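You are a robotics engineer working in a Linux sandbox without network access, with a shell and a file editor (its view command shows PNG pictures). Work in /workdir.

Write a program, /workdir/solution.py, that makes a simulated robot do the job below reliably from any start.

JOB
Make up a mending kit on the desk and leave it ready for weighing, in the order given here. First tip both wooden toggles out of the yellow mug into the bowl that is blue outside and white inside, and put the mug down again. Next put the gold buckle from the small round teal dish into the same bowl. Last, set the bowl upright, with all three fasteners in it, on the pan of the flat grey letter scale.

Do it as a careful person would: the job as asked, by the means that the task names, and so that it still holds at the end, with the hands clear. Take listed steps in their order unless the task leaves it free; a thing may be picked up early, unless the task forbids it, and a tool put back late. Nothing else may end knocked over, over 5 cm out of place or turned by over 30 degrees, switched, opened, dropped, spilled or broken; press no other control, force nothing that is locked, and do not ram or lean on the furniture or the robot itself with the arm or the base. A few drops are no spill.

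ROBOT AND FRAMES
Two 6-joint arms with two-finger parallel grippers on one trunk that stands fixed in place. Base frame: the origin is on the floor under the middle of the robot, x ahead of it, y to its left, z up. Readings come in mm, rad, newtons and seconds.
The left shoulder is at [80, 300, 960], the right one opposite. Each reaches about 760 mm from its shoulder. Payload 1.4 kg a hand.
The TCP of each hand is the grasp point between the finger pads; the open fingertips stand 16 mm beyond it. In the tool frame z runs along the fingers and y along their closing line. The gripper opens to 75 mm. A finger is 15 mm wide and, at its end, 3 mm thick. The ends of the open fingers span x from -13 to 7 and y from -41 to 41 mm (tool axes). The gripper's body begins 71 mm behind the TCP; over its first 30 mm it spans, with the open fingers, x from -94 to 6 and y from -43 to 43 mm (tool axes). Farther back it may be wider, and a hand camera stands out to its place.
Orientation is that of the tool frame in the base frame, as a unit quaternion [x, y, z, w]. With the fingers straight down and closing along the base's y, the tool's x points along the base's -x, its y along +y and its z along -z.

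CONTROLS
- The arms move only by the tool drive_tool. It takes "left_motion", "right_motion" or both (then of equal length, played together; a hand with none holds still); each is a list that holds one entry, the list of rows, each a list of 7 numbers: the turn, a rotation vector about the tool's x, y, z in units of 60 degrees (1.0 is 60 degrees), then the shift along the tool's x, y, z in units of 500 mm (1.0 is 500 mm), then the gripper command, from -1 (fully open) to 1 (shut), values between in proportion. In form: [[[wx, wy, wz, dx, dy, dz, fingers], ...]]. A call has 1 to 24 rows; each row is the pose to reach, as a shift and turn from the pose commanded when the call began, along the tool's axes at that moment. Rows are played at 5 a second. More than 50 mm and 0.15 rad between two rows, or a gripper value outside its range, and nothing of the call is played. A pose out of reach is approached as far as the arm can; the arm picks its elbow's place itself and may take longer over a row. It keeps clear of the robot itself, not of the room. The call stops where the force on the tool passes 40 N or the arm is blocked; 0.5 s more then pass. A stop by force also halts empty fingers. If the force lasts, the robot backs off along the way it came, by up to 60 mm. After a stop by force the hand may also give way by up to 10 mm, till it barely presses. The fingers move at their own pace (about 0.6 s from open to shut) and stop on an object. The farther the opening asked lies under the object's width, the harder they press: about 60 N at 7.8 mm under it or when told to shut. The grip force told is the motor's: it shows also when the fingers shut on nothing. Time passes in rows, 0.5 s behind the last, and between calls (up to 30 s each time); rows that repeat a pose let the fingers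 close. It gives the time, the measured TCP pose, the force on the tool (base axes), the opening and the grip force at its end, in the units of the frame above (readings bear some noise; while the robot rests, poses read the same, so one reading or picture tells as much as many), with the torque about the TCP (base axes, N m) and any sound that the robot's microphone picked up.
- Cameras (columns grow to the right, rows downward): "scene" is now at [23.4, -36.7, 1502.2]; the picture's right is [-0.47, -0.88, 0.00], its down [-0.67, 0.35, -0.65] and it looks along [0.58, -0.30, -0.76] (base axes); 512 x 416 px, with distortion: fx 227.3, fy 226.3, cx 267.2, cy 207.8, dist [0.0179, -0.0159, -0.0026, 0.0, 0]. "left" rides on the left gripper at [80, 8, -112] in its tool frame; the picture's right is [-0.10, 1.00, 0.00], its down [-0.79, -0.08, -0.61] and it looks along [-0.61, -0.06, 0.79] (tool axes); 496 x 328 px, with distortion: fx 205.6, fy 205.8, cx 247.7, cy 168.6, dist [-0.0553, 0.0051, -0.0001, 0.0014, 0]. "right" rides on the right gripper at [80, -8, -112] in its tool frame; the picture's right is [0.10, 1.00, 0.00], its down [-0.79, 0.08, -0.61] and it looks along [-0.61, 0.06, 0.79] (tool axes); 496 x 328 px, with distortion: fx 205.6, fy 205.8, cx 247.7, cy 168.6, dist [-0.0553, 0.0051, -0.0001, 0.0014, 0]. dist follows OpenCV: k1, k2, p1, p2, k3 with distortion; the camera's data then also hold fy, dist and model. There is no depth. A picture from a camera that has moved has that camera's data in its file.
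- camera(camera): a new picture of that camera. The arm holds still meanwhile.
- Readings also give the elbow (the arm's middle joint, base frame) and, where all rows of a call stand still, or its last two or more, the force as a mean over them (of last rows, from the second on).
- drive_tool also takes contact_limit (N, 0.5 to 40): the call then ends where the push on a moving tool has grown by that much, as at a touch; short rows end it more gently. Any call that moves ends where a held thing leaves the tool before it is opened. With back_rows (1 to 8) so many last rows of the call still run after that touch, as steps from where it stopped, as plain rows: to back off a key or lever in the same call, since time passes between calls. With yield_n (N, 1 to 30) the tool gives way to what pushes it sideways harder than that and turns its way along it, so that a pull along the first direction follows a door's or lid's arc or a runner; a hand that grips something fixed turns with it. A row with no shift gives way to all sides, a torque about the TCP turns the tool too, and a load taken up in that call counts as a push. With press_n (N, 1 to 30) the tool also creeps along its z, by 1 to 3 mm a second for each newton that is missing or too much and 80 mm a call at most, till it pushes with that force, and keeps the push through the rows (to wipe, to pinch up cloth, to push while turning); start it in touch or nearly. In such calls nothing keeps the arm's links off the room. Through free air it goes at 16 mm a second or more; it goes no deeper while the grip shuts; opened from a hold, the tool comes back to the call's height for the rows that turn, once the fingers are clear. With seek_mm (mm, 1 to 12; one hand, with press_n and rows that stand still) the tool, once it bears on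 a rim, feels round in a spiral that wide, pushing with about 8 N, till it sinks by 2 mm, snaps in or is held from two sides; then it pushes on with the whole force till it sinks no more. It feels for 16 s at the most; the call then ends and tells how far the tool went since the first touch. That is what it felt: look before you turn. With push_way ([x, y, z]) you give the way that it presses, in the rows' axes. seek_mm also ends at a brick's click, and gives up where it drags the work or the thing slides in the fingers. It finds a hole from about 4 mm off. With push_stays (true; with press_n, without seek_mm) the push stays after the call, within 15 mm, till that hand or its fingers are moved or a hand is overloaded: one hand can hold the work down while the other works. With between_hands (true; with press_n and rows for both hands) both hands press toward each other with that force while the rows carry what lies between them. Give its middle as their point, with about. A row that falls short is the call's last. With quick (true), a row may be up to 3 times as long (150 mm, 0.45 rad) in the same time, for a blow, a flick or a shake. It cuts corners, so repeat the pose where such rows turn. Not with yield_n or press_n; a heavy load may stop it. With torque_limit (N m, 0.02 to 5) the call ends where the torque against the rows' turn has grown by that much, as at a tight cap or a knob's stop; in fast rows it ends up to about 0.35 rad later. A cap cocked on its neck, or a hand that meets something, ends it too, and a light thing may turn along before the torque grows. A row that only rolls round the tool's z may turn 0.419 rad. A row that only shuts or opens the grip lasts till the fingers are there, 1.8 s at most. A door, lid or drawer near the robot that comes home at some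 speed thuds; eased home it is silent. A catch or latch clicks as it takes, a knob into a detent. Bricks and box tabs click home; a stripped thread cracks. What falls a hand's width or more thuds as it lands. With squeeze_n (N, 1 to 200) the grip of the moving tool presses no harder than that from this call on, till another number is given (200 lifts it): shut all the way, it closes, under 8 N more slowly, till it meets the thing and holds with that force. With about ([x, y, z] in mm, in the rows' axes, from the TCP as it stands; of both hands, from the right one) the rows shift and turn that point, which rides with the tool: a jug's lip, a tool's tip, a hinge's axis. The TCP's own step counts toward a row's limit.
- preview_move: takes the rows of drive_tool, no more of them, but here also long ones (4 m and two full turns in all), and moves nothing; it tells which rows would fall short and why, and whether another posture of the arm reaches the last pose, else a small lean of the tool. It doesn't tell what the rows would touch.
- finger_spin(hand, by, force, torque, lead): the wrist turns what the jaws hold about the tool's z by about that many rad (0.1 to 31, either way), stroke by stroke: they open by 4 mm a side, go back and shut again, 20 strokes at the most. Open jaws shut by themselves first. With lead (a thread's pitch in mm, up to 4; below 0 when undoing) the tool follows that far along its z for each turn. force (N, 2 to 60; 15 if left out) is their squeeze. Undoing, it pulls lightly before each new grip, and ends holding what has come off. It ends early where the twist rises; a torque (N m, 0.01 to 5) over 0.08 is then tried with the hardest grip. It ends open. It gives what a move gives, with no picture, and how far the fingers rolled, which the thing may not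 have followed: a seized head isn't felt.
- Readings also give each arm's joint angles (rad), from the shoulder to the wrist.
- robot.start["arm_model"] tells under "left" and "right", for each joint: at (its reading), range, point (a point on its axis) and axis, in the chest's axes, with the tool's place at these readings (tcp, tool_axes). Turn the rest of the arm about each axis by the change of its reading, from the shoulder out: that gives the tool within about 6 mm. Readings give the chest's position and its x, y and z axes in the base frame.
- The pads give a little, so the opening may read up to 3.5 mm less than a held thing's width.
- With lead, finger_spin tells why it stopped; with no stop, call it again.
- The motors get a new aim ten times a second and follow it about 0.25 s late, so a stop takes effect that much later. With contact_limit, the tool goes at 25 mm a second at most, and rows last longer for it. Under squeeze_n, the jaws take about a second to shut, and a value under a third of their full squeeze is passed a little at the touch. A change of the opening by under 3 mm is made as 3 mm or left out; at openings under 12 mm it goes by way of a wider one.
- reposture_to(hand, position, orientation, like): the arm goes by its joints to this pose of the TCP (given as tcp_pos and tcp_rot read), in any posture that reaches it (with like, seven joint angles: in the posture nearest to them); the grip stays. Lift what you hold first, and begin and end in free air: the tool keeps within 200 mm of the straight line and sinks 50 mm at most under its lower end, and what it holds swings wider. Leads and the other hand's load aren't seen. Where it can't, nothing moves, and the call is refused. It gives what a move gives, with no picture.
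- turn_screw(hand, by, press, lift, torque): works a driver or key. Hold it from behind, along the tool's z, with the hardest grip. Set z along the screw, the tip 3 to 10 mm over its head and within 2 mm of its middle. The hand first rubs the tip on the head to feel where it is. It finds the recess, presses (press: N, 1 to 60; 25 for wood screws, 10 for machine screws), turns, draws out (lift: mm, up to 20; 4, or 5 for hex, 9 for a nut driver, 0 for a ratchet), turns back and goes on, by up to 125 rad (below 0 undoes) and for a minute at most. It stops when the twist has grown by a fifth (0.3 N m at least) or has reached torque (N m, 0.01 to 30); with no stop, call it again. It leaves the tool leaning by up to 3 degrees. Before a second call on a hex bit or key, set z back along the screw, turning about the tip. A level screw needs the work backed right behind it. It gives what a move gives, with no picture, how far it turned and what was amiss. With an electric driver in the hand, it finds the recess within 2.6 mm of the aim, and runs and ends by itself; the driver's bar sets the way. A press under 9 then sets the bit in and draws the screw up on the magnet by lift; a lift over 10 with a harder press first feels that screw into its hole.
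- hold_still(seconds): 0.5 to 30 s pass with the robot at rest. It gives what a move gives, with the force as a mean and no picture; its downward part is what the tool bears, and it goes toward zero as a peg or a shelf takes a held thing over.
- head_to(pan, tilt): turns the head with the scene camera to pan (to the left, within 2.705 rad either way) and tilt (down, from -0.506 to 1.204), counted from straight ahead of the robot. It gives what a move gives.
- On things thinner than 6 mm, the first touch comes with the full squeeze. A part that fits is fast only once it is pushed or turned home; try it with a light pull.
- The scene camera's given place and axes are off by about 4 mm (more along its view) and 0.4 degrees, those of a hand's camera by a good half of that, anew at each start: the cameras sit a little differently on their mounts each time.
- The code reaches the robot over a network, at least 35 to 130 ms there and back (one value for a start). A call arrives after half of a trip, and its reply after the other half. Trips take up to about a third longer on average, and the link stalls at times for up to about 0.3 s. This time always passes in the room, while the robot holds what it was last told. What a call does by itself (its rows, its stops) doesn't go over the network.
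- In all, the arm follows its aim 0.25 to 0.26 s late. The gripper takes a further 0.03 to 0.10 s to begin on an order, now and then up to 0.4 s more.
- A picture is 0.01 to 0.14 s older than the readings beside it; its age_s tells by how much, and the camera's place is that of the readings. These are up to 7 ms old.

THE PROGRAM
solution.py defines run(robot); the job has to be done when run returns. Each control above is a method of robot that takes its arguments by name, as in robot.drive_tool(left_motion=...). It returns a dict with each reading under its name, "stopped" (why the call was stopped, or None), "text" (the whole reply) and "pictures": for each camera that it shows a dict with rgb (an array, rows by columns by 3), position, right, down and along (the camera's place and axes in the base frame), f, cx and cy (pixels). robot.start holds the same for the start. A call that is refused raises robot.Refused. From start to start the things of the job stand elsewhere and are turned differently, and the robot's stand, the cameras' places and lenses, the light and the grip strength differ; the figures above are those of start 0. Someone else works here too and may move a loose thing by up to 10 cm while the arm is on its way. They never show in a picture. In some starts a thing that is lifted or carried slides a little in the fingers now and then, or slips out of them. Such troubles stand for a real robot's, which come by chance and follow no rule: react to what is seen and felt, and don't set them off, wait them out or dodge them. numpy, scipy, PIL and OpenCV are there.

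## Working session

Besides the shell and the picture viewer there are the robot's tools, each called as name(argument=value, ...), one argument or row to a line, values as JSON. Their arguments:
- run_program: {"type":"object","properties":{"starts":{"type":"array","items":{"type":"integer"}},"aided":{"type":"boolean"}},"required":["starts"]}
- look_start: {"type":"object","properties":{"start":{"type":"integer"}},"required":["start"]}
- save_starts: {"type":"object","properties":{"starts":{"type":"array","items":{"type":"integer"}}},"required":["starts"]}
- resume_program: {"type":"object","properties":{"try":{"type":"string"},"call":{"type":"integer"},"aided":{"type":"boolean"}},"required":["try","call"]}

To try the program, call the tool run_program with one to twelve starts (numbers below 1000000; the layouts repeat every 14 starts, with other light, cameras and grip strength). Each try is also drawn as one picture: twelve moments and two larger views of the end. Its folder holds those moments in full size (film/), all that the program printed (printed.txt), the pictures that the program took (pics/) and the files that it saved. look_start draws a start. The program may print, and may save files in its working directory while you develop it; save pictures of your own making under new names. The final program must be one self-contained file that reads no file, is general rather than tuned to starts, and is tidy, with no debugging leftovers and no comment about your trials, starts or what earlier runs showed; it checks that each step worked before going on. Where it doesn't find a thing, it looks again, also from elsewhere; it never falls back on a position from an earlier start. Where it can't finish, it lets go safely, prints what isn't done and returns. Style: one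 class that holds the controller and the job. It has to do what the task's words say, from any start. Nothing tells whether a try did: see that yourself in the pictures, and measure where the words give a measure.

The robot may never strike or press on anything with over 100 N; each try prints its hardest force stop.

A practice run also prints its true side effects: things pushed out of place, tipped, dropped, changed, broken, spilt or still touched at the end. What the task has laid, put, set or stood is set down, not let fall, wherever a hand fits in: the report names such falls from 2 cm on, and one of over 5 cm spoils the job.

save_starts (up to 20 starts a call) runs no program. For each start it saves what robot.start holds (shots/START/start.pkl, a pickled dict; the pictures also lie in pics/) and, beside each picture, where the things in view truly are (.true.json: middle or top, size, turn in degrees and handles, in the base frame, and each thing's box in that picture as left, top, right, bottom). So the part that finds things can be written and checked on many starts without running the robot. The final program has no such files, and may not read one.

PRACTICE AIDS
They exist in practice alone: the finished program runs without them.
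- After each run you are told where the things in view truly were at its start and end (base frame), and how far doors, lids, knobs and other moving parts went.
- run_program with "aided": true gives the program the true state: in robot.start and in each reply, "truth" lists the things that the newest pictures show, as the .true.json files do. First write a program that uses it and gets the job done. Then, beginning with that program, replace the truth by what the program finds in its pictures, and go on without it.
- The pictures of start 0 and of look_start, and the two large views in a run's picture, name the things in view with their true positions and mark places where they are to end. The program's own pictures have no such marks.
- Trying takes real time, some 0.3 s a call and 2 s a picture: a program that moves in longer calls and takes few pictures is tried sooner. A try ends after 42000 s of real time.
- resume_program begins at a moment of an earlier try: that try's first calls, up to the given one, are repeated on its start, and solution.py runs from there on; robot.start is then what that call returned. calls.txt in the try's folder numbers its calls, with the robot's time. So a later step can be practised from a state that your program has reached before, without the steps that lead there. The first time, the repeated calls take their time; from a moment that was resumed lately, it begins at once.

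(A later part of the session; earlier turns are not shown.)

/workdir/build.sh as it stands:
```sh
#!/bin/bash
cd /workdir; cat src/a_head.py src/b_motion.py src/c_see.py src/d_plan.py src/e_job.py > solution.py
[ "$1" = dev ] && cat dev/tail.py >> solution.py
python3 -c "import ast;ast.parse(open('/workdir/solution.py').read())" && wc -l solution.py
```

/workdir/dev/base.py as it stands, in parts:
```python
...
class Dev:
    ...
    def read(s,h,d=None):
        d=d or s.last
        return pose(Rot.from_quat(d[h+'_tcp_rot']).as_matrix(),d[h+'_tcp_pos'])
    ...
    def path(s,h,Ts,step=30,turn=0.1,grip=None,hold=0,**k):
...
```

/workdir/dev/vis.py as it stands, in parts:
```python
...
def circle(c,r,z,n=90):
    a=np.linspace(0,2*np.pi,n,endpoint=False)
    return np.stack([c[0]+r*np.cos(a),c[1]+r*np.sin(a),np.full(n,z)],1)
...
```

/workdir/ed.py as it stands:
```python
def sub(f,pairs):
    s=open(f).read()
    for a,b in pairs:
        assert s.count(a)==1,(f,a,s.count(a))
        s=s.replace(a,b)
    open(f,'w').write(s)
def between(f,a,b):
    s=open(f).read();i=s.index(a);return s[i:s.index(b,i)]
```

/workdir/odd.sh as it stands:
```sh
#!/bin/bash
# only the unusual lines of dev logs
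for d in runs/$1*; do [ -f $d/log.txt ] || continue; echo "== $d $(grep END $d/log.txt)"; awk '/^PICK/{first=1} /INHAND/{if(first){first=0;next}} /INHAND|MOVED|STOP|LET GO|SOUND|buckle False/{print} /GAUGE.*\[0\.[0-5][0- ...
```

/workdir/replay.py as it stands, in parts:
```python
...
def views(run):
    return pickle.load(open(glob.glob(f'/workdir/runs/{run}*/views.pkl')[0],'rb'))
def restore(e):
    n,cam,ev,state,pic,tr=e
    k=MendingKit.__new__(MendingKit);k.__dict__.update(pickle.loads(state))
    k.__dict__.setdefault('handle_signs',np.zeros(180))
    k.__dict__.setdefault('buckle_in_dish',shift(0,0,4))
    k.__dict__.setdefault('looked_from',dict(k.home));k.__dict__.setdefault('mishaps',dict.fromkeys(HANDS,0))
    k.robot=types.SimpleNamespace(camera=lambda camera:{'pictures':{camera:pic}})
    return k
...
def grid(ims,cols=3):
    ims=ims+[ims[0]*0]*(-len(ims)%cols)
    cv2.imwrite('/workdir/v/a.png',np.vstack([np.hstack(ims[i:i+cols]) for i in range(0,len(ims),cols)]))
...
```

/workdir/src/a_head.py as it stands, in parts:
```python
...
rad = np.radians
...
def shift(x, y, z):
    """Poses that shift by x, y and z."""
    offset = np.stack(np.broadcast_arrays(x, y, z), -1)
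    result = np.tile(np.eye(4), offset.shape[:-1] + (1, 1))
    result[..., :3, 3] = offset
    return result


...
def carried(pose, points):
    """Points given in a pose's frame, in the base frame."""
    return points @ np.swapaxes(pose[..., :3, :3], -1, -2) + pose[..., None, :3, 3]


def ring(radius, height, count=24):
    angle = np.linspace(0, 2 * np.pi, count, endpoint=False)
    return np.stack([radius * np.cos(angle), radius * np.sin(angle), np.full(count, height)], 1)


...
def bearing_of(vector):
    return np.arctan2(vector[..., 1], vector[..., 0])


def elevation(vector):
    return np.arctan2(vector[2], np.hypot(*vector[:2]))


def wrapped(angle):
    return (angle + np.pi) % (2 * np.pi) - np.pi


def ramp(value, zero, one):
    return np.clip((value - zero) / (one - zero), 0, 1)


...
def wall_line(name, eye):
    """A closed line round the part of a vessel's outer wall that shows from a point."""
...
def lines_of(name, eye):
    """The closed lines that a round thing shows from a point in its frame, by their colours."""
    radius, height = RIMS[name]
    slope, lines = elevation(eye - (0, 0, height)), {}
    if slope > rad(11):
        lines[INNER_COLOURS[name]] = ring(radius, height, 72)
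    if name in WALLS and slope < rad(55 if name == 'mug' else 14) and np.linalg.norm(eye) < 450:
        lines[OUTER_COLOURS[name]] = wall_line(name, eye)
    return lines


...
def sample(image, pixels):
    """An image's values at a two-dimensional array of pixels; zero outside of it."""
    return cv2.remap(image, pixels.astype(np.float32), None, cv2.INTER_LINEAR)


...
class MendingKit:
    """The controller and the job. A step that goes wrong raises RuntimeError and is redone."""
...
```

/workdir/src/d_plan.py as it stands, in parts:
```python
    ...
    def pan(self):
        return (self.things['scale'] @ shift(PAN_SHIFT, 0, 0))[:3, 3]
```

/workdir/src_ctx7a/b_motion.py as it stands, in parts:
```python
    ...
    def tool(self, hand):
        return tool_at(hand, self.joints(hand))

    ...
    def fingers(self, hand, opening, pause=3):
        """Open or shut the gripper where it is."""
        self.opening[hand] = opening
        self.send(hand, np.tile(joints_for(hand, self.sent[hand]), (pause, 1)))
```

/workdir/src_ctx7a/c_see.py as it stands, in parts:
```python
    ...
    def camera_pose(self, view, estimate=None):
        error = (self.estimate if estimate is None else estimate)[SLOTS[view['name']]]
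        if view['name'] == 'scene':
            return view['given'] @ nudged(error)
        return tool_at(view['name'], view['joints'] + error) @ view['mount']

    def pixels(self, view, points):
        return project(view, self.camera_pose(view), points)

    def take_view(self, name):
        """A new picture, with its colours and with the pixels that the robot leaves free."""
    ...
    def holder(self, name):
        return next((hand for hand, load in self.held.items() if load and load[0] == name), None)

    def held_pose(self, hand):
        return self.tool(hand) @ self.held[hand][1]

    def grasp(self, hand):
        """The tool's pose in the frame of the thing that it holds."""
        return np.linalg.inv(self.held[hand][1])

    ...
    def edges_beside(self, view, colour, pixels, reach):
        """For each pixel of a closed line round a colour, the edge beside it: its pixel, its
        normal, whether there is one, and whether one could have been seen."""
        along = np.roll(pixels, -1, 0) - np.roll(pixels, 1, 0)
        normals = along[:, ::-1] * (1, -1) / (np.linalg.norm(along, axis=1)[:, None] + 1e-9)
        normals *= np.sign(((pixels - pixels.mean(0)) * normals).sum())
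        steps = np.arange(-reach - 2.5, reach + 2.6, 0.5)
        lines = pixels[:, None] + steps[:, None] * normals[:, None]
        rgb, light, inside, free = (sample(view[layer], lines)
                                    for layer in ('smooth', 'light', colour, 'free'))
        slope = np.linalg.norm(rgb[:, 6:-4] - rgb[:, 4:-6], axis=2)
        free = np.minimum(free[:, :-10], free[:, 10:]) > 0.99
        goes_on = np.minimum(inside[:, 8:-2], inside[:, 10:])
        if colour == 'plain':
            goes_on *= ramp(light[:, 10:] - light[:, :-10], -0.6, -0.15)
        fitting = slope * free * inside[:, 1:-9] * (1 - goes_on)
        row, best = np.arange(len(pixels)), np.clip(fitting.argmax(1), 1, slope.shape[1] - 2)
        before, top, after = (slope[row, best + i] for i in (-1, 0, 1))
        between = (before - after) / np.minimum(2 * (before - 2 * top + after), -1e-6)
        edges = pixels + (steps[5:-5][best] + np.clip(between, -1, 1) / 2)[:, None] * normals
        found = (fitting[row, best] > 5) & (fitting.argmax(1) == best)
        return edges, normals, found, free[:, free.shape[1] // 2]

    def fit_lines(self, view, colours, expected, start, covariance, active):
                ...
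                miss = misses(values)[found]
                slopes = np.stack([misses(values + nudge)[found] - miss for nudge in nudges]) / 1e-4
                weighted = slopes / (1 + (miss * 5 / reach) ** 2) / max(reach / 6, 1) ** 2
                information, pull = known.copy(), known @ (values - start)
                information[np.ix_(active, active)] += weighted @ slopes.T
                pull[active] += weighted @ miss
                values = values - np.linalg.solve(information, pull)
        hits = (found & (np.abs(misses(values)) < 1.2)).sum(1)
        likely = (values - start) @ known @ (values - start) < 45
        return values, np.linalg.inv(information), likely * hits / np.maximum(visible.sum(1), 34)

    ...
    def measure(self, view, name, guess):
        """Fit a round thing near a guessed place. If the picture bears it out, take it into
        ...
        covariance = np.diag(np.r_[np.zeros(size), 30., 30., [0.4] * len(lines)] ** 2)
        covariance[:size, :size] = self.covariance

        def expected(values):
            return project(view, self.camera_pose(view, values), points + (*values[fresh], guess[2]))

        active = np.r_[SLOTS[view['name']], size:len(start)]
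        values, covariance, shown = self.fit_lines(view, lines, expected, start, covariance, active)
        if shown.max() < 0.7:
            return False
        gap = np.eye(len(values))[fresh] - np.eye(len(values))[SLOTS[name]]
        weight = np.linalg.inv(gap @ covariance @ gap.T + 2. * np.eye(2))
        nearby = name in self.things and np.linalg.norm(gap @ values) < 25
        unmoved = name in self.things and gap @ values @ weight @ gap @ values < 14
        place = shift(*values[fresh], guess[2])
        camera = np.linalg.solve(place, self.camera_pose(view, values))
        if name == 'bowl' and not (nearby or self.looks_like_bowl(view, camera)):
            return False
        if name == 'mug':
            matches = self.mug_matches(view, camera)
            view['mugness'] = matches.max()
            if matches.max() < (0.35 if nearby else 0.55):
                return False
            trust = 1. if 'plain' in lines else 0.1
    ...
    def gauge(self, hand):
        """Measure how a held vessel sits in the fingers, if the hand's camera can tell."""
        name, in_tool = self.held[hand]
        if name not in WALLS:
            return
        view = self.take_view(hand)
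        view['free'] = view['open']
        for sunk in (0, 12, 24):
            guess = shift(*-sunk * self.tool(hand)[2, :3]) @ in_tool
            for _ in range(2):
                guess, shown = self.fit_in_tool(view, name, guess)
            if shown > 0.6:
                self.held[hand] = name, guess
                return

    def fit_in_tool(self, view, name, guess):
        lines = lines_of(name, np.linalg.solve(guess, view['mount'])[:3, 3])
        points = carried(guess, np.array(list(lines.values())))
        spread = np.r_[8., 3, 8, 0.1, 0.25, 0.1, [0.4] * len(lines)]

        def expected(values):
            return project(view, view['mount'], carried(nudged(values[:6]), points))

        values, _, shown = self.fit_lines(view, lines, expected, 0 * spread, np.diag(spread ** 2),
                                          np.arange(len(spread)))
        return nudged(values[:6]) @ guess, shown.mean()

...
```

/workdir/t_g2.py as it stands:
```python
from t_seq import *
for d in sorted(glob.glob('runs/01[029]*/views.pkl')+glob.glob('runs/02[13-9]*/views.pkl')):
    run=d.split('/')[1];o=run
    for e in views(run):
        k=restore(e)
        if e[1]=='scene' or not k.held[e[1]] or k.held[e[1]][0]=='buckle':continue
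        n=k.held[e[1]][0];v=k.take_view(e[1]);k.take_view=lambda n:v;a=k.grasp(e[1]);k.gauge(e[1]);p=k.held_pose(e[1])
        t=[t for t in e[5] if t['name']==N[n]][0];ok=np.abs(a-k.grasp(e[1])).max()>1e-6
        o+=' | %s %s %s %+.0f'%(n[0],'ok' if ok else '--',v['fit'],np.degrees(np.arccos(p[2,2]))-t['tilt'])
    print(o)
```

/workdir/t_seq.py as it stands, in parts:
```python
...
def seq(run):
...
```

View /workdir/v/a.png

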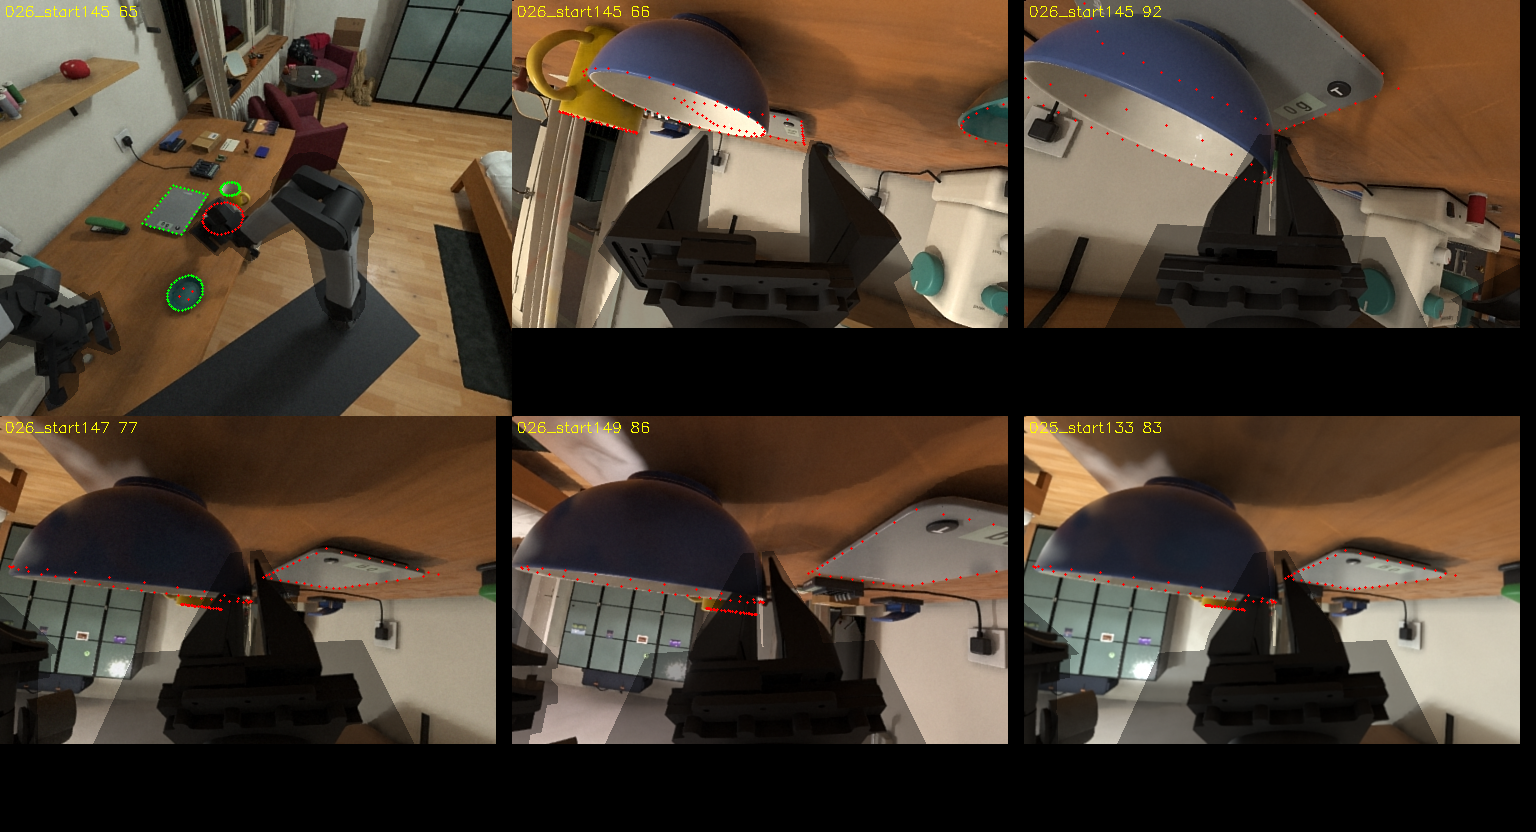

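```bash
cd /workdir && cat t_seq.py; cat > t_bw.py <<'E'
# bowl fits from hand cameras at flat angles, over all recent runs
from replay import *
o=[]
for d in sorted(glob.glob('runs/02[135-9]*/views.pkl')+glob.glob('runs/03*/views.pkl')):
    run=d.split('/')[1]
    for e in views(run):
        if e[1]=='scene':continue
        k=restore(e);h=e[1];t=[t for t in e[5] or [] if t['name']=='cereal bowl']
        if not t:continue
        t=t[0]
        if e[2]=='gauge':
            if k.held[h][0]!='bowl':continue
            v=k.take_view(h);k.take_view=lambda n:v;a=k.grasp(h);k.gauge(h);p=k.held_pose(h);ok=np.abs(a-k.grasp(h)).max()>1e-6
            o.append(('G',run[2:],e[0],ok,v['fit'].tolist(),round(np.degrees(np.arccos(min(p[2,2],1)))-t['tilt'])))
        elif 'bowl' in k.things and not k.holder('bowl'):
            v=k.take_view(h);c=k.camera_pose(v);b=k.things['bowl'][:3,3];eye=c[:3,3]-b
            sl=np.degrees(elevation(eye-(0,0,68)))
            if np.linalg.norm(k.tool(h)[:3,3]-b)<160 and sl<35 and not k.held[h] and np.linalg.norm(k.tool(h)[:3,3]-k.things['mug'][:3,3])>150 and np.linalg.norm(k.tool(h)[:3,3]-k.things['dish'][:3,3])>100:
                ok=k.measure(v,'bowl',b);o.append(('L',run[2:],e[0],ok,v['fit'].tolist(),round(sl),(k.things['bowl'][:2,3]-b[:2]).round().tolist()))
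for kind in'GL':
    r=[x for x in o if x[0]==kind];print(kind,sum(x[3] for x in r),len(r), 'rms tilt err %.2f'%np.sqrt(np.mean([x[5]**2 for x in r])) if kind=='G' else '')
    for x in r:
        if not x[3] or (kind=='G' and abs(x[5])>2) or (kind=='L' and (max(x[4])<.8 or np.hypot(*x[6])>3)):print('  ',*x[1:])
E
python3 t_bw.py; sed -i "s/55 if name == 'mug' else 14/55 if name == 'mug' else 26/" src/a_head.py; python3 t_bw.py
```

```text
# replays all pictures of runs in order with the current seeing code (own estimate, recorded arm state)
from replay import *
N = {'mug': 'mug', 'bowl': 'cereal bowl', 'dish': 'trinket dish', 'buckle': 'belt buckle', 'scale': 'letter scale pan'}
def errs(k,v,tr):
    T={t['name']:t for t in tr or []};o=''
    for n in sorted(v['seen']):
        p=k.pan() if n=='scale' else k.things[n][:3,3];t=T.get(N[n])
        if t is None:o+=f' {n}@{p[:2].round()}';continue
        c=np.array((t.get('centre') or t['top'])[:2],float);y=rad(t.get('yaw',0))
        if n=='mug':c-=19*np.array([np.cos(y),np.sin(y)])
        o+=' %s(%.0f,%.0f)'%(n,*(p[:2]-c))
        if n=='mug':o+='%+.0f'%np.degrees(wrapped(bearing_of(k.things[n][:,0])-y))
    return o
def seq(run):
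    last=None
    for e in views(run):
        if e[2]=='gauge': continue
        k=restore(e)
        if last is not None:
            for a in('estimate','covariance','handle_signs','looked_from'):setattr(k,a,getattr(last,a))
            old=k.things;k.things=last.things
            for n in('mug','bowl'):
                if last.holder(n) and not k.holder(n):k.note_place(n,old[n],6.)
        t0=time.process_time();v=k.look(e[1],e[2]);v['time']=time.process_time()-t0;last=k
        yield e,k,v
if __name__=='__main__':
  for run in sys.argv[1:]:
    print(run)
    for e,k,v in seq(run):
        print(' ',e[0],e[1],errs(k,v,e[5]),' '.join(f'{a}={np.round(v[a],2)}' for a in('mugness','bowlcol') if a in v),'%.1fs'%v['time'])
G 49 55 rms tilt err 0.93
   1_start124 75 False [0.32] -2
   5_start133 83 False [0.0] 0
   5_start141 72 False [0.0] 0
   6_start145 92 False [0.32] -3
   6_start147 77 False [0.0] -3
   6_start149 86 False [0.16] 0
L 50 54 
   1_start115 115 True [1.02] 27 [-2.0, 4.0]
   1_start118 67 True [0.95] 33 [-8.0, 2.0]
   1_start118 69 True [0.76] 15 [-2.0, -1.0]
   1_start122 91 True [0.96] 32 [7.0, -1.0]
   1_start123 63 True [0.78] 15 [1.0, 1.0]
   1_start124 66 True [0.92] 32 [14.0, 2.0]
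   3_start115 72 True [0.74] 9 [-1.0, -2.0]
   3_start127 68 False [0.67] 15 [0.0, 0.0]
   3_start129 77 True [0.95] 32 [1.0, 3.0]
   3_start129 81 True [0.72] 9 [1.0, -2.0]
   3_start131 69 True [0.75] 15 [-2.0, 0.0]
   5_start128 65 True [0.86] 32 [-3.0, -1.0]
   5_start128 68 True [0.79] 16 [-3.0, 1.0]
   5_start133 70 True [0.9] 31 [-1.0, -10.0]
   5_start133 75 True [0.88] 15 [1.0, 5.0]
   5_start140 63 True [0.78] 16 [1.0, -0.0]
   5_start141 66 False [0.5] 9 [0.0, 0.0]
   5_start150 96 True [0.98] 32 [4.0, -2.0]
   6_start142 68 True [0.78] 15 [1.0, 4.0]
   6_start143 74 True [0.78] 8 [-1.0, -2.0]
   6_start145 66 False [0.61] 10 [0.0, 0.0]
   6_start146 67 True [1.0] 32 [-12.0, 3.0]
   6_start146 71 False [0.46] 10 [0.0, 0.0]
   6_start147 68 True [0.91] 32 [-4.0, -5.0]
   6_start147 71 True [0.88] 15 [2.0, 5.0]
   6_start149 74 True [0.93] 33 [-17.0, 0.0]
   6_start149 78 True [0.96] 15 [1.0, 3.0]
G 49 55 rms tilt err 0.93
   1_start124 75 False [0.32] -2
   5_start133 83 False [0.0] 0
   5_start141 72 False [0.05, 0.26] 0
   6_start145 92 False [0.23, 0.18] -3
   6_start147 77 False [0.0] -3
   6_start149 86 False [0.2, 0.18] 0
L 50 54 
   1_start115 115 True [1.02] 27 [-2.0, 4.0]
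   1_start115 121 True [0.94, 0.83] 15 [-2.0, -3.0]
   1_start118 67 True [0.95] 33 [-8.0, 2.0]
   1_start118 69 True [0.74, 0.72] 15 [-5.0, -4.0]
   1_start122 91 True [0.96] 32 [7.0, -1.0]
   1_start123 63 True [0.78, 0.58] 15 [-0.0, 0.0]
   1_start124 66 True [0.92] 32 [14.0, 2.0]
   3_start115 72 True [0.74] 9 [-1.0, -2.0]
   3_start126 66 True [0.78, 0.64] 16 [0.0, 0.0]
   3_start127 68 False [0.65, 0.38] 15 [0.0, 0.0]
   3_start129 77 True [0.95] 32 [1.0, 3.0]
   3_start129 81 True [0.72] 9 [1.0, -2.0]
   3_start131 69 True [0.76, 0.67] 15 [-2.0, 1.0]
   5_start128 65 True [0.86] 32 [-3.0, -1.0]
   5_start128 68 True [0.78, 0.67] 16 [-4.0, 1.0]
   5_start133 70 True [0.9] 31 [-1.0, -10.0]
   5_start133 75 True [0.87, 0.42] 15 [1.0, 5.0]
   5_start140 63 True [0.77, 0.64] 16 [-0.0, -1.0]
   5_start141 66 False [0.5] 9 [0.0, 0.0]
   5_start150 96 True [0.98] 32 [4.0, -2.0]
   6_start142 68 True [0.75, 0.65] 15 [-2.0, 1.0]
   6_start143 74 True [0.78] 8 [-1.0, -2.0]
   6_start145 66 False [0.61] 10 [0.0, 0.0]
   6_start146 67 True [1.0] 32 [-12.0, 3.0]
   6_start146 71 False [0.46] 10 [0.0, 0.0]
   6_start147 68 True [0.91] 32 [-4.0, -5.0]
   6_start147 71 True [0.9, 0.4] 15 [1.0, 5.0]
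   6_start149 74 True [0.93] 33 [-17.0, 0.0]
   6_start149 78 True [0.97, 0.33] 15 [0.0, 4.0]
```

```bash
cd /workdir && sed -i "s/55 if name == 'mug' else 26/55 if name == 'mug' else 14/" src/a_head.py; cat > t_tmp.py <<'E'
from replay import *
ims=[]
for run,n in(('026_start145',66),('026_start146',71),('025_start141',66),('023_start127',68),('026_start145',92),('026_start147',77)):
    e=[e for e in views(run) if e[0]==n][0];k=restore(e);v=k.take_view(e[1]);v['free']=v['open']
    P=k.held_pose(e[1]) if e[2]=='gauge' else k.things['bowl']
    eye=np.linalg.solve(P,k.camera_pose(v))[:3,3]
    im=(255*(v['rgb'][:,:,::-1]/255.)**.7).astype(np.uint8).copy()
    for col,pts in (('plain',ring(74,68,72)),('navy',wall_line('bowl',eye))):
        px=k.pixels(v,carried(P,pts));E,N,F,V=k.edges_beside(v,col,px,8)
        for p,q,f,vis in zip(px,E,F,V):
            if vis: cv2.circle(im,tuple(int(round(a)) for a in (q if f else p)),2 if col=='navy' else 1,((0,255,0) if col=='navy' else (255,255,0)) if f else (0,0,255),-1)
    nv=np.dstack([v['navy'],v['plain']*.6,v['plain']*.6])*255
    ims.append(np.vstack([im[:210],nv[:210].astype(np.uint8)]))
grid(ims)
E
python3 t_tmp.py
```

```text
(no output)
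```

View /workdir/v/a.png

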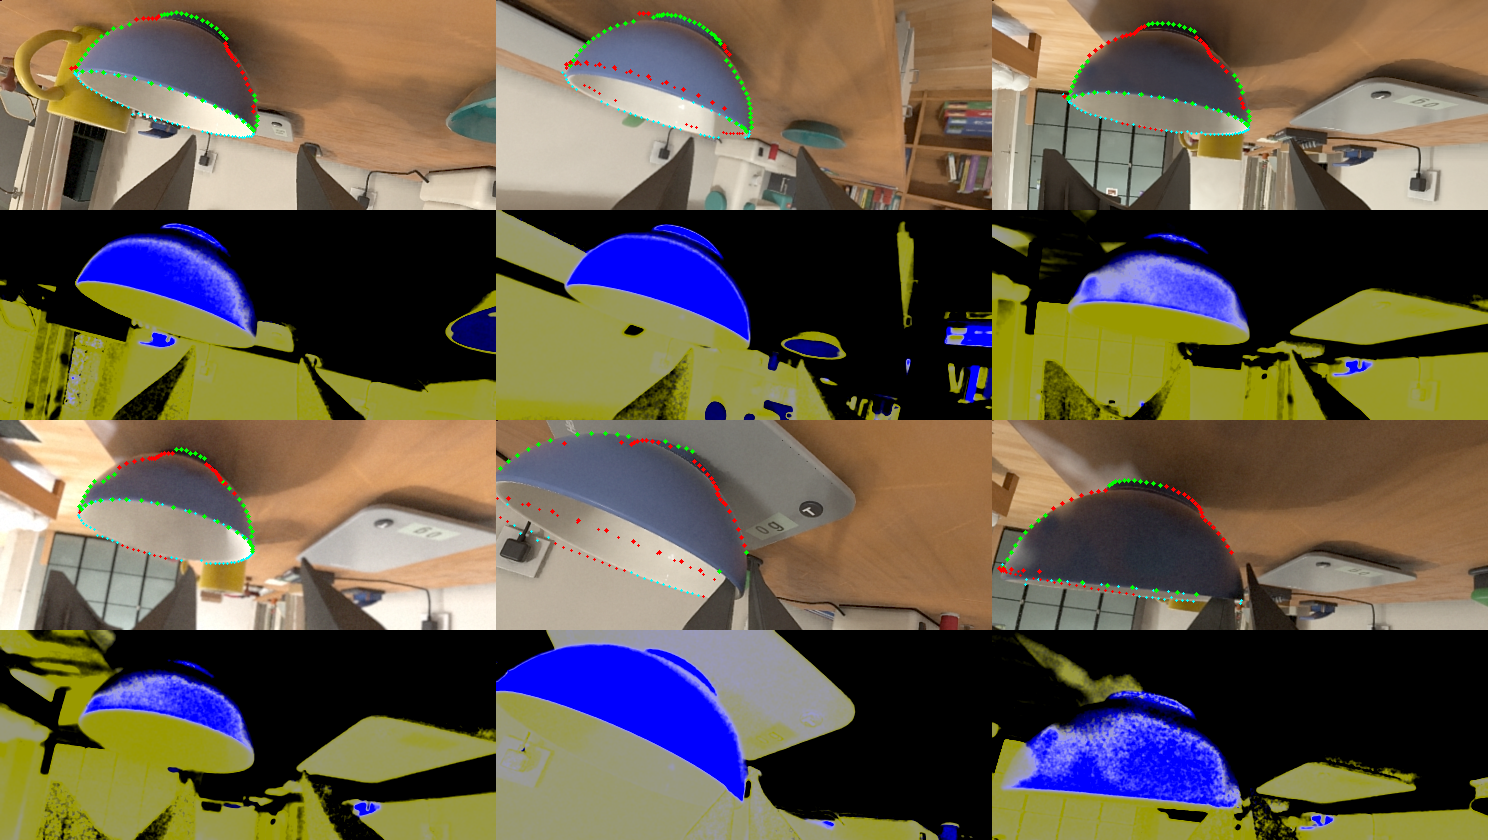

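```bash
cd /workdir && python3 - <<'E'
from ed import *
sub('src/a_head.py',[("""    if slope > rad(11):
""","""    if slope > rad(7 if name == 'bowl' else 11):
""")])
sub('src/c_see.py',[("""        rgb, light, inside, free = (sample(view[layer], lines)
                                    for layer in ('smooth', 'light', colour, 'free'))
""","""        rgb, light, blue, inside, free = (sample(view[layer], lines)
                                          for layer in ('smooth', 'light', 'blue', colour, 'free'))
"""),("""        if colour == 'plain':
            goes_on *= ramp(light[:, 10:] - light[:, :-10], -0.6, -0.15)
""","""        if colour in ('plain', 'navy'):
            strength = light if colour == 'plain' else 2 * blue - light
            goes_on *= ramp(strength[:, 10:] - strength[:, :-10], -0.6, -0.15)
"""),("""        if shown.max() < 0.7:
            return False
        gap = ""","""        gap = """),("""        place = shift(*values[fresh], guess[2])
""","""        if shown.max() < (0.55 if nearby and unmoved else 0.7):
            return False
        place = shift(*values[fresh], guess[2])
""")])
E
python3 t_bw.py
```

```text
G 50 55 rms tilt err 0.83
   1_start124 75 False [0.35] -2
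   5_start133 83 False [0.52, 0.6] 0
   5_start141 72 False [0.0] 0
   6_start147 77 False [0.21] -3
   6_start149 86 False [0.0] 0
L 53 54 
   1_start115 115 True [1.02] 27 [-2.0, 4.0]
   1_start118 67 True [0.95] 33 [-8.0, 2.0]
   1_start118 69 True [0.76] 15 [-2.0, -1.0]
   1_start122 91 True [0.96] 32 [7.0, -1.0]
   1_start123 63 True [0.78] 15 [1.0, 1.0]
   1_start124 66 True [0.92] 32 [14.0, 2.0]
   3_start127 68 True [0.67] 15 [-2.0, 3.0]
   3_start129 77 True [0.95] 32 [1.0, 3.0]
   3_start131 69 True [0.75] 15 [-2.0, 0.0]
   5_start128 65 True [0.86] 32 [-3.0, -1.0]
   5_start128 68 True [0.79] 16 [-3.0, 1.0]
   5_start133 70 True [0.9] 31 [-1.0, -10.0]
   5_start133 75 True [0.88] 15 [1.0, 5.0]
   5_start140 63 True [0.78] 16 [1.0, -0.0]
   5_start141 66 True [0.85, 0.53] 9 [2.0, 4.0]
   5_start150 96 True [0.98] 32 [4.0, -2.0]
   6_start142 68 True [0.78] 15 [1.0, 4.0]
   6_start146 67 True [1.0] 32 [-12.0, 3.0]
   6_start146 71 False [0.0, 0.0] 10 [0.0, 0.0]
   6_start147 68 True [0.91] 32 [-4.0, -5.0]
   6_start147 71 True [0.88] 15 [2.0, 5.0]
   6_start149 74 True [0.93] 33 [-17.0, 0.0]
   6_start149 78 True [0.96] 15 [1.0, 3.0]
```

```bash
cd /workdir && cat > t_tmp.py <<'E'
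from replay import *
import replay
f0=MendingKit.fit_lines
def f(self,view,colours,expected,start,cov,active):
    r=f0(self,view,colours,expected,start,cov,active);view['px']=expected(r[0]);view['cols']=list(colours)
    print('   ',list(colours),((r[0]-start)/np.sqrt(np.diag(cov)))[active].round(1),r[2]);return r
MendingKit.fit_lines=f
ims=[]
for run,n in(('026_start146',71),('021_start124',75),('025_start133',83),('025_start141',72),('026_start147',77),('026_start149',86)):
    e=[e for e in views(run) if e[0]==n][0];k=restore(e);v=k.take_view(e[1]);v['free']=v['open'];print(run,n)
    if e[2]=='gauge':
        g=k.held[e[1]][1]
        for _ in range(2):g,s=k.fit_in_tool(v,'bowl',g)
    else:k.measure(v,'bowl',k.things['bowl'][:3,3])
    im=(255*(v['rgb'][:,:,::-1]/255.)**.7).astype(np.uint8).copy()
    for col,px in zip(v['cols'],v['px']):
        E,N,F,V=k.edges_beside(v,col,px,3)
        for p,q,fo,vis in zip(px,E,F,V):
            if vis: cv2.circle(im,tuple(int(round(a)) for a in p),1,((0,255,0) if col=='navy' else (255,255,0)) if fo else (0,0,255),-1)
    ims.append(im[:220])
grid(ims)
E
python3 t_tmp.py
```

```text
026_start146 71
    ['plain', 'navy'] [-0.1 -1.4  1.5  0.4  1.2  3.2 -0.2 -0.2  0.1  3.5] [0. 0.]
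021_start124 75
    ['navy'] [-0.1  0.3  0.3  0.7  0.1 -0.4  0. ] [0.26]
    ['navy'] [ 0.3  0.1 -0.5 -0.5 -0.  -0.3  0.1] [0.42]
025_start133 83
    ['navy'] [ 0.2  0.9 -0.3  0.1  0.  -0.2  0.2] [0.58]
    ['navy'] [ 0.   0.2 -0.1  0.  -0.  -0.   0.1] [0.56]
025_start141 72
    ['navy'] [ 0.8  0.   0.4 -0.1  0.   0.3  0.1] [0.39]
    ['navy'] [ 0.   0.  -0.   0.  -0.   0.   0.1] [0.4]
026_start147 77
    ['navy'] [ 0.2  0.2  0.1  0.3  0.1 -0.3  0.1] [0.54]
    ['navy'] [ 0.  -0.  -0.  -0.  -0.  -0.   0.1] [0.53]
026_start149 86
    ['navy'] [ 0.4  0.8 -0.2  0.3  0.1  0.1  0.2] [0.54]
    ['navy'] [-0.   0.   0.   0.   0.   0.   0.1] [0.56]
```

View /workdir/v/a.png

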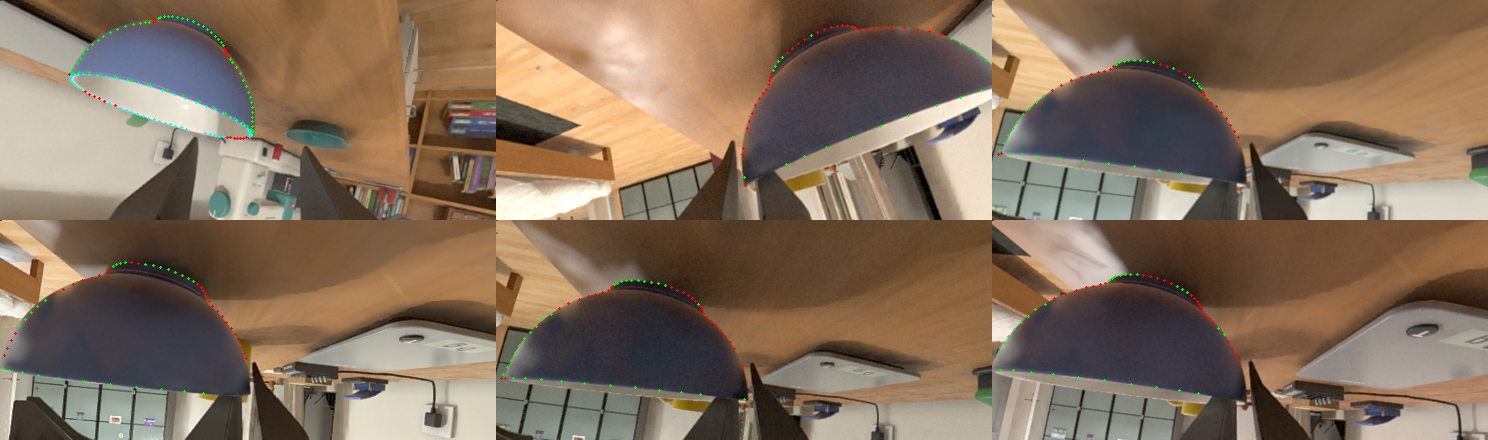

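```bash
cd /workdir && python3 - <<'E'
from ed import *
sub('src/c_see.py',[("(values - start) < 45","(values - start) < 70"),
(between('src/c_see.py',"        for sunk in (0, 12, 24):","    def fit_in_tool"),
"""        guesses = [shift(*-sunk * self.tool(hand)[2, :3]) @ in_tool for sunk in (0, 12, 24)]
        for _ in range(2):
            guesses, shown = zip(*(self.fit_in_tool(view, name, guess) for guess in guesses))
        if max(shown) > 0.5:
            self.held[hand] = name, guesses[np.argmax(shown)]

""")])
E
python3 t_bw.py | grep -v True; python3 t_g2.py | grep -E "\-\-|[+-][3-9]|[+-][0-9][0-9]" | cut -c1-200; cat > t_all.py <<'E'
# replay of all recent runs: reports looks whose estimate is far from the truth
from t_seq import *
from multiprocessing import Pool
def one(run):
    o=[];n=0
    for e,k,v in seq(run):
        T={t['name']:t for t in e[5] or []};E={}
        for name in v['seen']:
            t=T.get(N[name])
            if t is None or k.holder(name):continue
            p=k.pan() if name=='scale' else k.things[name][:3,3]
            c=np.array((t.get('centre') or t['top'])[:2],float);y=rad(t.get('yaw',0))
            if name=='mug':c-=19*np.array([np.cos(y),np.sin(y)])
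            n+=1
            if np.linalg.norm(p[:2]-c)>24 or name=='mug' and abs(wrapped(bearing_of(k.things[name][:,0])-y))>.3:o.append(f'{e[0]}{e[1][0]}:{name}{(p[:2]-c).round()}')
    return run,n,o
if __name__=='__main__':
    R=[d.split('/')[1] for p in sys.argv[1:] for d in sorted(glob.glob(f'runs/{p}*/views.pkl'))]
    res=Pool(4).map(one,R);print(len(R),'runs',sum(r[1] for r in res),'sightings')
    for run,n,o in res:
        if o:print(run,len(o),*o[:4])
E
OMP_NUM_THREADS=1 python3 t_all.py 021 023 025 026; python3 t_starts.py | cut -c1-110 | head -20
```

```text
G 53 55 rms tilt err 0.76
   1_start124 75 False [0.35] -2
   5_start141 72 False [0.0] 0
L 54 54 
019_start121 | m ok [0.96] +0 | m ok [0.94] +3 | m ok [0.91] +2
021_start118 | m ok [0.91] +1 | m ok [0.91] +4 | m ok [0.93] +0 | b ok [0.] -0 | b ok [0.] -1
021_start122 | m ok [1.02] +1 | m ok [1.] +3 | m ok [1.] +1 | b ok [0.94] +1 | b ok [0.98] +1
021_start124 | m ok [0.93] +1 | m ok [0.84] +3 | m ok [0.96] -1 | b -- [0.35] -2 | b ok [0.66] +0
023_start129 | m ok [0.98] +1 | m ok [0.98] +3 | m ok [1.] +0 | b ok [0.71] -1 | b ok [0.92] -0
025_start141 | m ok [1.] -0 | m ok [1.] -0 | m ok [1.] +1 | b -- [0.] +0 | b ok [0.68] +0 | b ok [0.] -0
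025_start150 | m ok [0.98] -0 | m ok [1.] +3 | m ok [1.02] +1 | b ok [1.04] +1 | b ok [1.02] -1
026_start145 | m ok [0.98] +0 | m ok [0.91] +3 | m ok [1.] +0 | b ok [0.83 0.45] +0 | b ok [0.32] -0
026_start146 | m ok [0.91] +1 | m ok [0.83] +4 | m ok [0.93] -2 | b ok [0.8] +0 | b ok [0.17] -2
28 runs 1579 sightings
021_start123 1 1s:mug[-1.  7.]
021_start125 3 1s:scale[ 1. 44.] 25s:scale[ 1. 36.] 59s:scale[ 1. 36.]
023_start130 2 9s:scale[26.  3.] 76l:mug[26. -5.]
025_start144 1 80s:scale[25.  1.]
026_start145 1 1s:mug[4. 4.]
026_start158 1 87s:scale[25. -2.]
0  | s bowl(-4,1) dish(-5,4) mug(-3,4)+4 scale(-1,-0) 0.83 [ 0.   -0.47] 0.95 | l bowl(-4,-1) dish(-5,2) mug(-
1  | s bowl(-4,-3) dish(-7,-1) mug(0,-3)+4 scale(-1,-3) 0.81 [ 0.02 -0.42] 0.93 | l bowl(6,-4) dish(3,-1) mug(
2  | s bowl(2,7) dish(2,6) mug(4,10)+4 scale(4,8) 0.86 [-0.08 -0.55] 0.94 | l bowl(-9,5) dish(-12,6) mug(-8,12
3  | s bowl(6,6) dish(3,9) mug(8,8)+5 scale(6,6) 0.86 [ 0.02 -0.84] 0.89 | l bowl(-5,6) dish(-11,8) | r bowl(-
4  | s bowl(1,-3) dish(1,-4) mug(-1,-1)+7 scale(2,-4) 0.81 [ 0.07 -0.67] 0.85 | l bowl(10,-3) dish(8,-3) | r b
5  | s bowl(-0,2) dish(-4,3) mug(0,3)-42 scale(1,3) 0.86 [ 0.1  -0.43] 0.96 | l bowl(4,-0) dish(1,2) mug(3,1)-
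6  | s bowl(-1,1) dish(0,1) mug(0,0)+5 scale(1,-1) 0.84 [ 0.07 -0.76] 0.9 | l bowl(-1,-1) dish(1,2) | r bowl(-
7  | s bowl(5,7) dish(2,9) mug(6,10)+5 scale(6,10) 0.82 [ 0.03 -0.51] 0.95 | l bowl(-5,4) dish(-8,5) mug(-4,8)
8  | s bowl(-5,0) dish(-6,0) mug(-4,1)+5 scale(-3,1) 0.83 [ 0.06 -0.66] 0.96 | l | r bowl(1,2)
9  | s bowl(-2,5) dish(-2,4) mug(-4,9)+4 scale(-2,5) 0.76 [-0.04 -0.69] 0.9 | l | r bowl(3,7)
10  | s bowl(4,-5) dish(4,-3) mug(5,-4)+5 scale(7,-6) 0.87 [-0.02 -0.81] 0.95 | l bowl(5,-4) dish(5,-1) | r bo
11  | s bowl(-2,-2) dish(-4,-2) mug(1,1)-41 scale(-3,-0) 0.86 [ 0.04 -0.43] 0.95 | l bowl(6,-1) dish(3,2) mug(
12  | s bowl(3,7) dish(1,10) mug(4,9)+4 scale(6,9) 0.83 [ 0.09 -0.61] 0.94 | l bowl(10,2) dish(9,5) mug(12,4)+
13  | s bowl(-6,3) dish(-6,2) mug(-3,7)+3 scale(-7,5) 0.82 [-0.05 -0.82] 0.89 | l bowl(-6,3) dish(-6,4) | r bo
14  | s bowl(-2,3) dish(-2,5) mug(-2,7)+6 scale(-1,3) 0.85 [ 0.03 -0.71] 0.94 | l bowl(1,0) dish(0,4) mug(1,5)
15  | s bowl(5,-7) dish(2,-4) mug(8,-6)+4 scale(9,-5) 0.85 [ 0.06 -0.42] 0.97 | l bowl(8,-3) dish(5,-1) mug(10
16  | s bowl(6,-2) dish(6,-0) mug(8,-2)+4 scale(12,-3) 0.87 [ 0.05 -0.42] 0.97 | l bowl(-9,0) dish(-13,3) mug(
17  | s bowl(-2,-2) dish(-5,-2) mug(1,1)+5 scale(-2,-2) 0.86 [ 0.06 -0.88] 0.92 | l bowl(-8,1) dish(-13,2) | r
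18  | s bowl(3,4) dish(-0,6) mug(3,6)+3 scale(7,6) 0.83 [ 0.04 -0.59] 0.89 | l bowl(9,-3) dish(6,-3) | r bowl(
19  | s bowl(-0,0) dish(-3,2) mug(-1,2)-40 scale(1,0) 0.86 [ 0.13 -0.38] 0.96 | l bowl(2,1) dish(-1,3) mug(0,2grep: warning: stray \ before -
```

```bash
cd /workdir && cp -r src src_ctx7b && python3 - <<'E'
import cv2,glob,numpy as np,pickle
ims=[]
for r in('023_start128','012_start119','007_start8'):
    f=sorted(glob.glob(f'runs/{r}/film/*.png'));print(r,[x[-8:] for x in f])
    im=cv2.imread(f[-1]);print(im.shape);im=cv2.resize(im,(512,416))
    ims.append(cv2.resize(im[110:290,170:390],None,fx=2,fy=2,interpolation=cv2.INTER_CUBIC))
    try:
        L=pickle.load(open(f'runs/{r}/log.pkl','rb'))
        T={}
        for n,kw,x in L:T.update({t['name']:t for t in x.get('truth') or []})
        for n in('mug','cereal bowl','wooden toggle'):print({a:b for a,b in T.get(n,{}).items() if a in('name','centre','yaw','tilt','size')})
    except Exception as e:print(e)
cv2.imwrite('v/a.png',np.hstack(ims))
E
```

```text
023_start128 ['0_0s.png', '_36s.png', '_51s.png', '_85s.png', '115s.png', '145s.png', '173s.png', '208s.png', '229s.png', '242s.png', '270s.png', '290s.png']
(400, 640, 3)
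{'name': 'mug', 'centre': [478.0, -203.0, 790.0], 'size': [116.0, 78.0, 95.0], 'yaw': 154.0, 'tilt': 89}
{'name': 'cereal bowl', 'centre': [411.0, -40.0, 794.0], 'size': [150.0, 148.0, 68.0], 'yaw': -62.0, 'tilt': 0}
{}
012_start119 []Traceback (most recent call last):
  File "<stdin>", line 5, in <module>
IndexError: list index out of range
```

View /workdir/v/a.png

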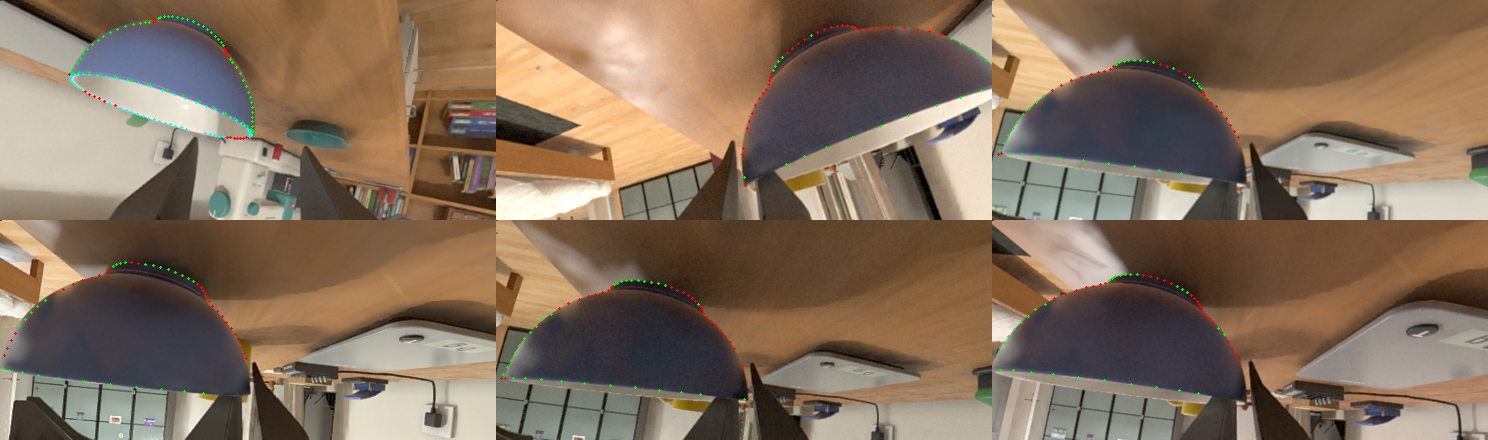

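```bash
cd /workdir && python3 - <<'E'
import cv2,glob,numpy as np,pickle
ims=[]
for r in('023_start128','012_start119','007_start8'):
    try:
        L=pickle.load(open(f'runs/{r}/log.pkl','rb'))
        T={}
        for n,kw,x in L:T.update({t['name']:t for t in x.get('truth') or []})
        for n in('mug','cereal bowl','wooden toggle'):print(r,{a:b for a,b in T.get(n,{}).items() if a in('name','centre','yaw','tilt')})
        V=[v for v in pickle.load(open(f'runs/{r}/views.pkl','rb')) if v[1]=='scene'];print([v[0] for v in V][:12])
        im=V[2][4]['rgb'][:,:,::-1]
        ims.append(cv2.resize(im[110:290,170:390],None,fx=2,fy=2,interpolation=cv2.INTER_CUBIC))
    except Exception as e:print(r,e)
cv2.imwrite('v/b.png',np.hstack(ims))
E
grep -n -m3 -E "STOP|LET GO" runs/023_start128/log.txt | cut -c1-100; cat mk_resume.py
```

```text
023_start128 {'name': 'mug', 'centre': [478.0, -203.0, 790.0], 'yaw': 154.0, 'tilt': 89}
023_start128 {'name': 'cereal bowl', 'centre': [411.0, -40.0, 794.0], 'yaw': -62.0, 'tilt': 0}
023_start128 {}
[1, 6, 28, 32, 34, 36, 38, 42, 48, 61, 64, 67]
012_start119 {'name': 'mug', 'centre': [665.0, -211.0, 791.0], 'yaw': -164.0, 'tilt': 89}
012_start119 {'name': 'cereal bowl', 'centre': [461.0, 7.0, 794.0], 'yaw': -136.0, 'tilt': 0}
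012_start119 {}
012_start119 [Errno 2] No such file or directory: 'runs/012_start119/views.pkl'
007_start8 {'name': 'mug', 'centre': [461.0, -108.0, 821.0], 'yaw': 123.0, 'tilt': 10}
007_start8 {'name': 'cereal bowl', 'centre': [468.0, -118.0, 794.0], 'yaw': 106.0, 'tilt': 0}
007_start8 {}
007_start8 [Errno 2] No such file or directory: 'runs/007_start8/views.pkl'
16:  STOP 20 clock: 25.0 | left_tcp_pos: [308.7, 297.9, 885.0] | left_tcp_rot: [0.004, 1.0, -0.003, 
18:LET GO 20
48:LET GO 70
import sys,subprocess,base64,zlib,textwrap
from replay import views
run,call,body=sys.argv[1],int(sys.argv[2]),open(sys.argv[3]).read()
subprocess.run(['./build.sh','dev'])
st={str(e[0]):e[3] for e in views(run) if e[0]==call}
s=open('solution.py').read()
s=s.replace("""    k = _Dev(_Spy(robot))
    try: k.run()
""",f"""    import base64, zlib
    k = _Dev.__new__(_Dev); k.__dict__.update(_pk.loads(zlib.decompress(base64.b64decode({base64.b64encode(zlib.compress(st[str(call)]))!r})))); k.robot = _Spy(robot)
    try:
"""+textwrap.indent(body,' '*8))
open('solution.py','w').write(s)
```

View /workdir/v/b.png

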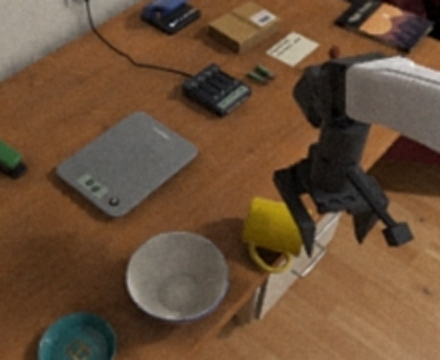

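```bash
cd /workdir && cat > dev/drop.py <<'E'


# ---- dev only: lets a thing fall once, to exercise the recovery
class _Dev(_Dev):
    _rows = 0; _dropped = False
    def follow(self, hand, path, pause=1):
        if not self._dropped and self.held[hand] and self.held[hand][0] == _DROP[0]:
            seed = int(self.robot.start['pictures']['scene']['rgb'].sum())
            at = np.random.default_rng(seed).integers(*_DROP[1:]) - self._rows
            self._rows += len(path)
            if at < len(path):
                self._dropped = True
                MendingKit.follow(self, hand, path[:max(at, 1)])
                P = self.held_pose(hand)
                print('DROP', _DROP[0], 'row', self._rows - len(path) + at, P[:3, 3].round(), 'tilt %.0f' % np.degrees(np.arccos(P[2, 2])))
                MendingKit.fingers(self, hand, 45, 4)
                raise RuntimeError('test drop')
        MendingKit.follow(self, hand, path, pause)
E
cat > build.sh <<'E'
#!/bin/bash
# ./build.sh | ./build.sh dev | ./build.sh dev "'buckle',3,25"
cd /workdir; cat src/a_head.py src/b_motion.py src/c_see.py src/d_plan.py src/e_job.py > solution.py
[ "$1" = dev ] && cat dev/tail.py >> solution.py
[ -n "$2" ] && cat dev/drop.py >> solution.py && echo "_DROP = ($2)" >> solution.py
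python3 -c "import ast;ast.parse(open('/workdir/solution.py').read())" && wc -l solution.py
E
./build.sh dev "'buckle',6,26"
grep -A12 "PICK buckle" runs/026_start142/log.txt | cut -c1-60 | tail -5; python3 t_hand.py 026_start142 buckle 48 58 | cut -c1-60
```

```text
1531 solution.py
#46 settle right [ 1.5 -0.2 -0.4] -> [ 1.5 -0.2 -0.4] in 0 t
#49 fingers right 0 -> 23.1 err [ 1.9  1.4 10.7] -> [ 1.9  2
  INHAND #50 buckle tilt-off 1 loc [-3. -2. 19.] w 23.1
#50 settle right [-1.1 -2.1 -5.8] -> [-1.1 -2.1 -5.8] in 0 t
  offsets right [-1.3  1.1 -1.1  4.7  0.5 -1.6] lean 9 w 23.
48 3 t 72.7 tcp [329. 134. 788.] w 45.8 g 0.0 loc [ 10.63 -2
49 3 t 74.2 tcp [329. 135. 789.] w 23.1 g 51.8 loc [ 10.57 -
50 7 t 76.2 tcp [326. 130. 807.] w 23.1 g 51.7 loc [ 11.6  -
51 11 t 79.0 tcp [337. 143. 836.] w 23.1 g 52.0 loc [ 19.68 
52 10 t 81.6 tcp [317. 114. 841.] w 23.1 g 51.7 loc [ 25.51 
53 11 t 84.4 tcp [338.  57. 882.] w 23.1 g 51.6 loc [ 21.06 
54 2 t 85.4 tcp [338.  57. 884.] w 23.1 g 51.7 loc [ 20.22 -
55 2 t 86.4 tcp [339.  60. 887.] w 23.1 g 51.8 loc [ 20.01 -
57 2 t 87.6 tcp [339.  60. 887.] w 23.1 g 51.9 loc [ 19.98 -
58 15 t 91.2 tcp [412. -21. 815.] w 23.1 g 52.4 loc [ 12.37 
```

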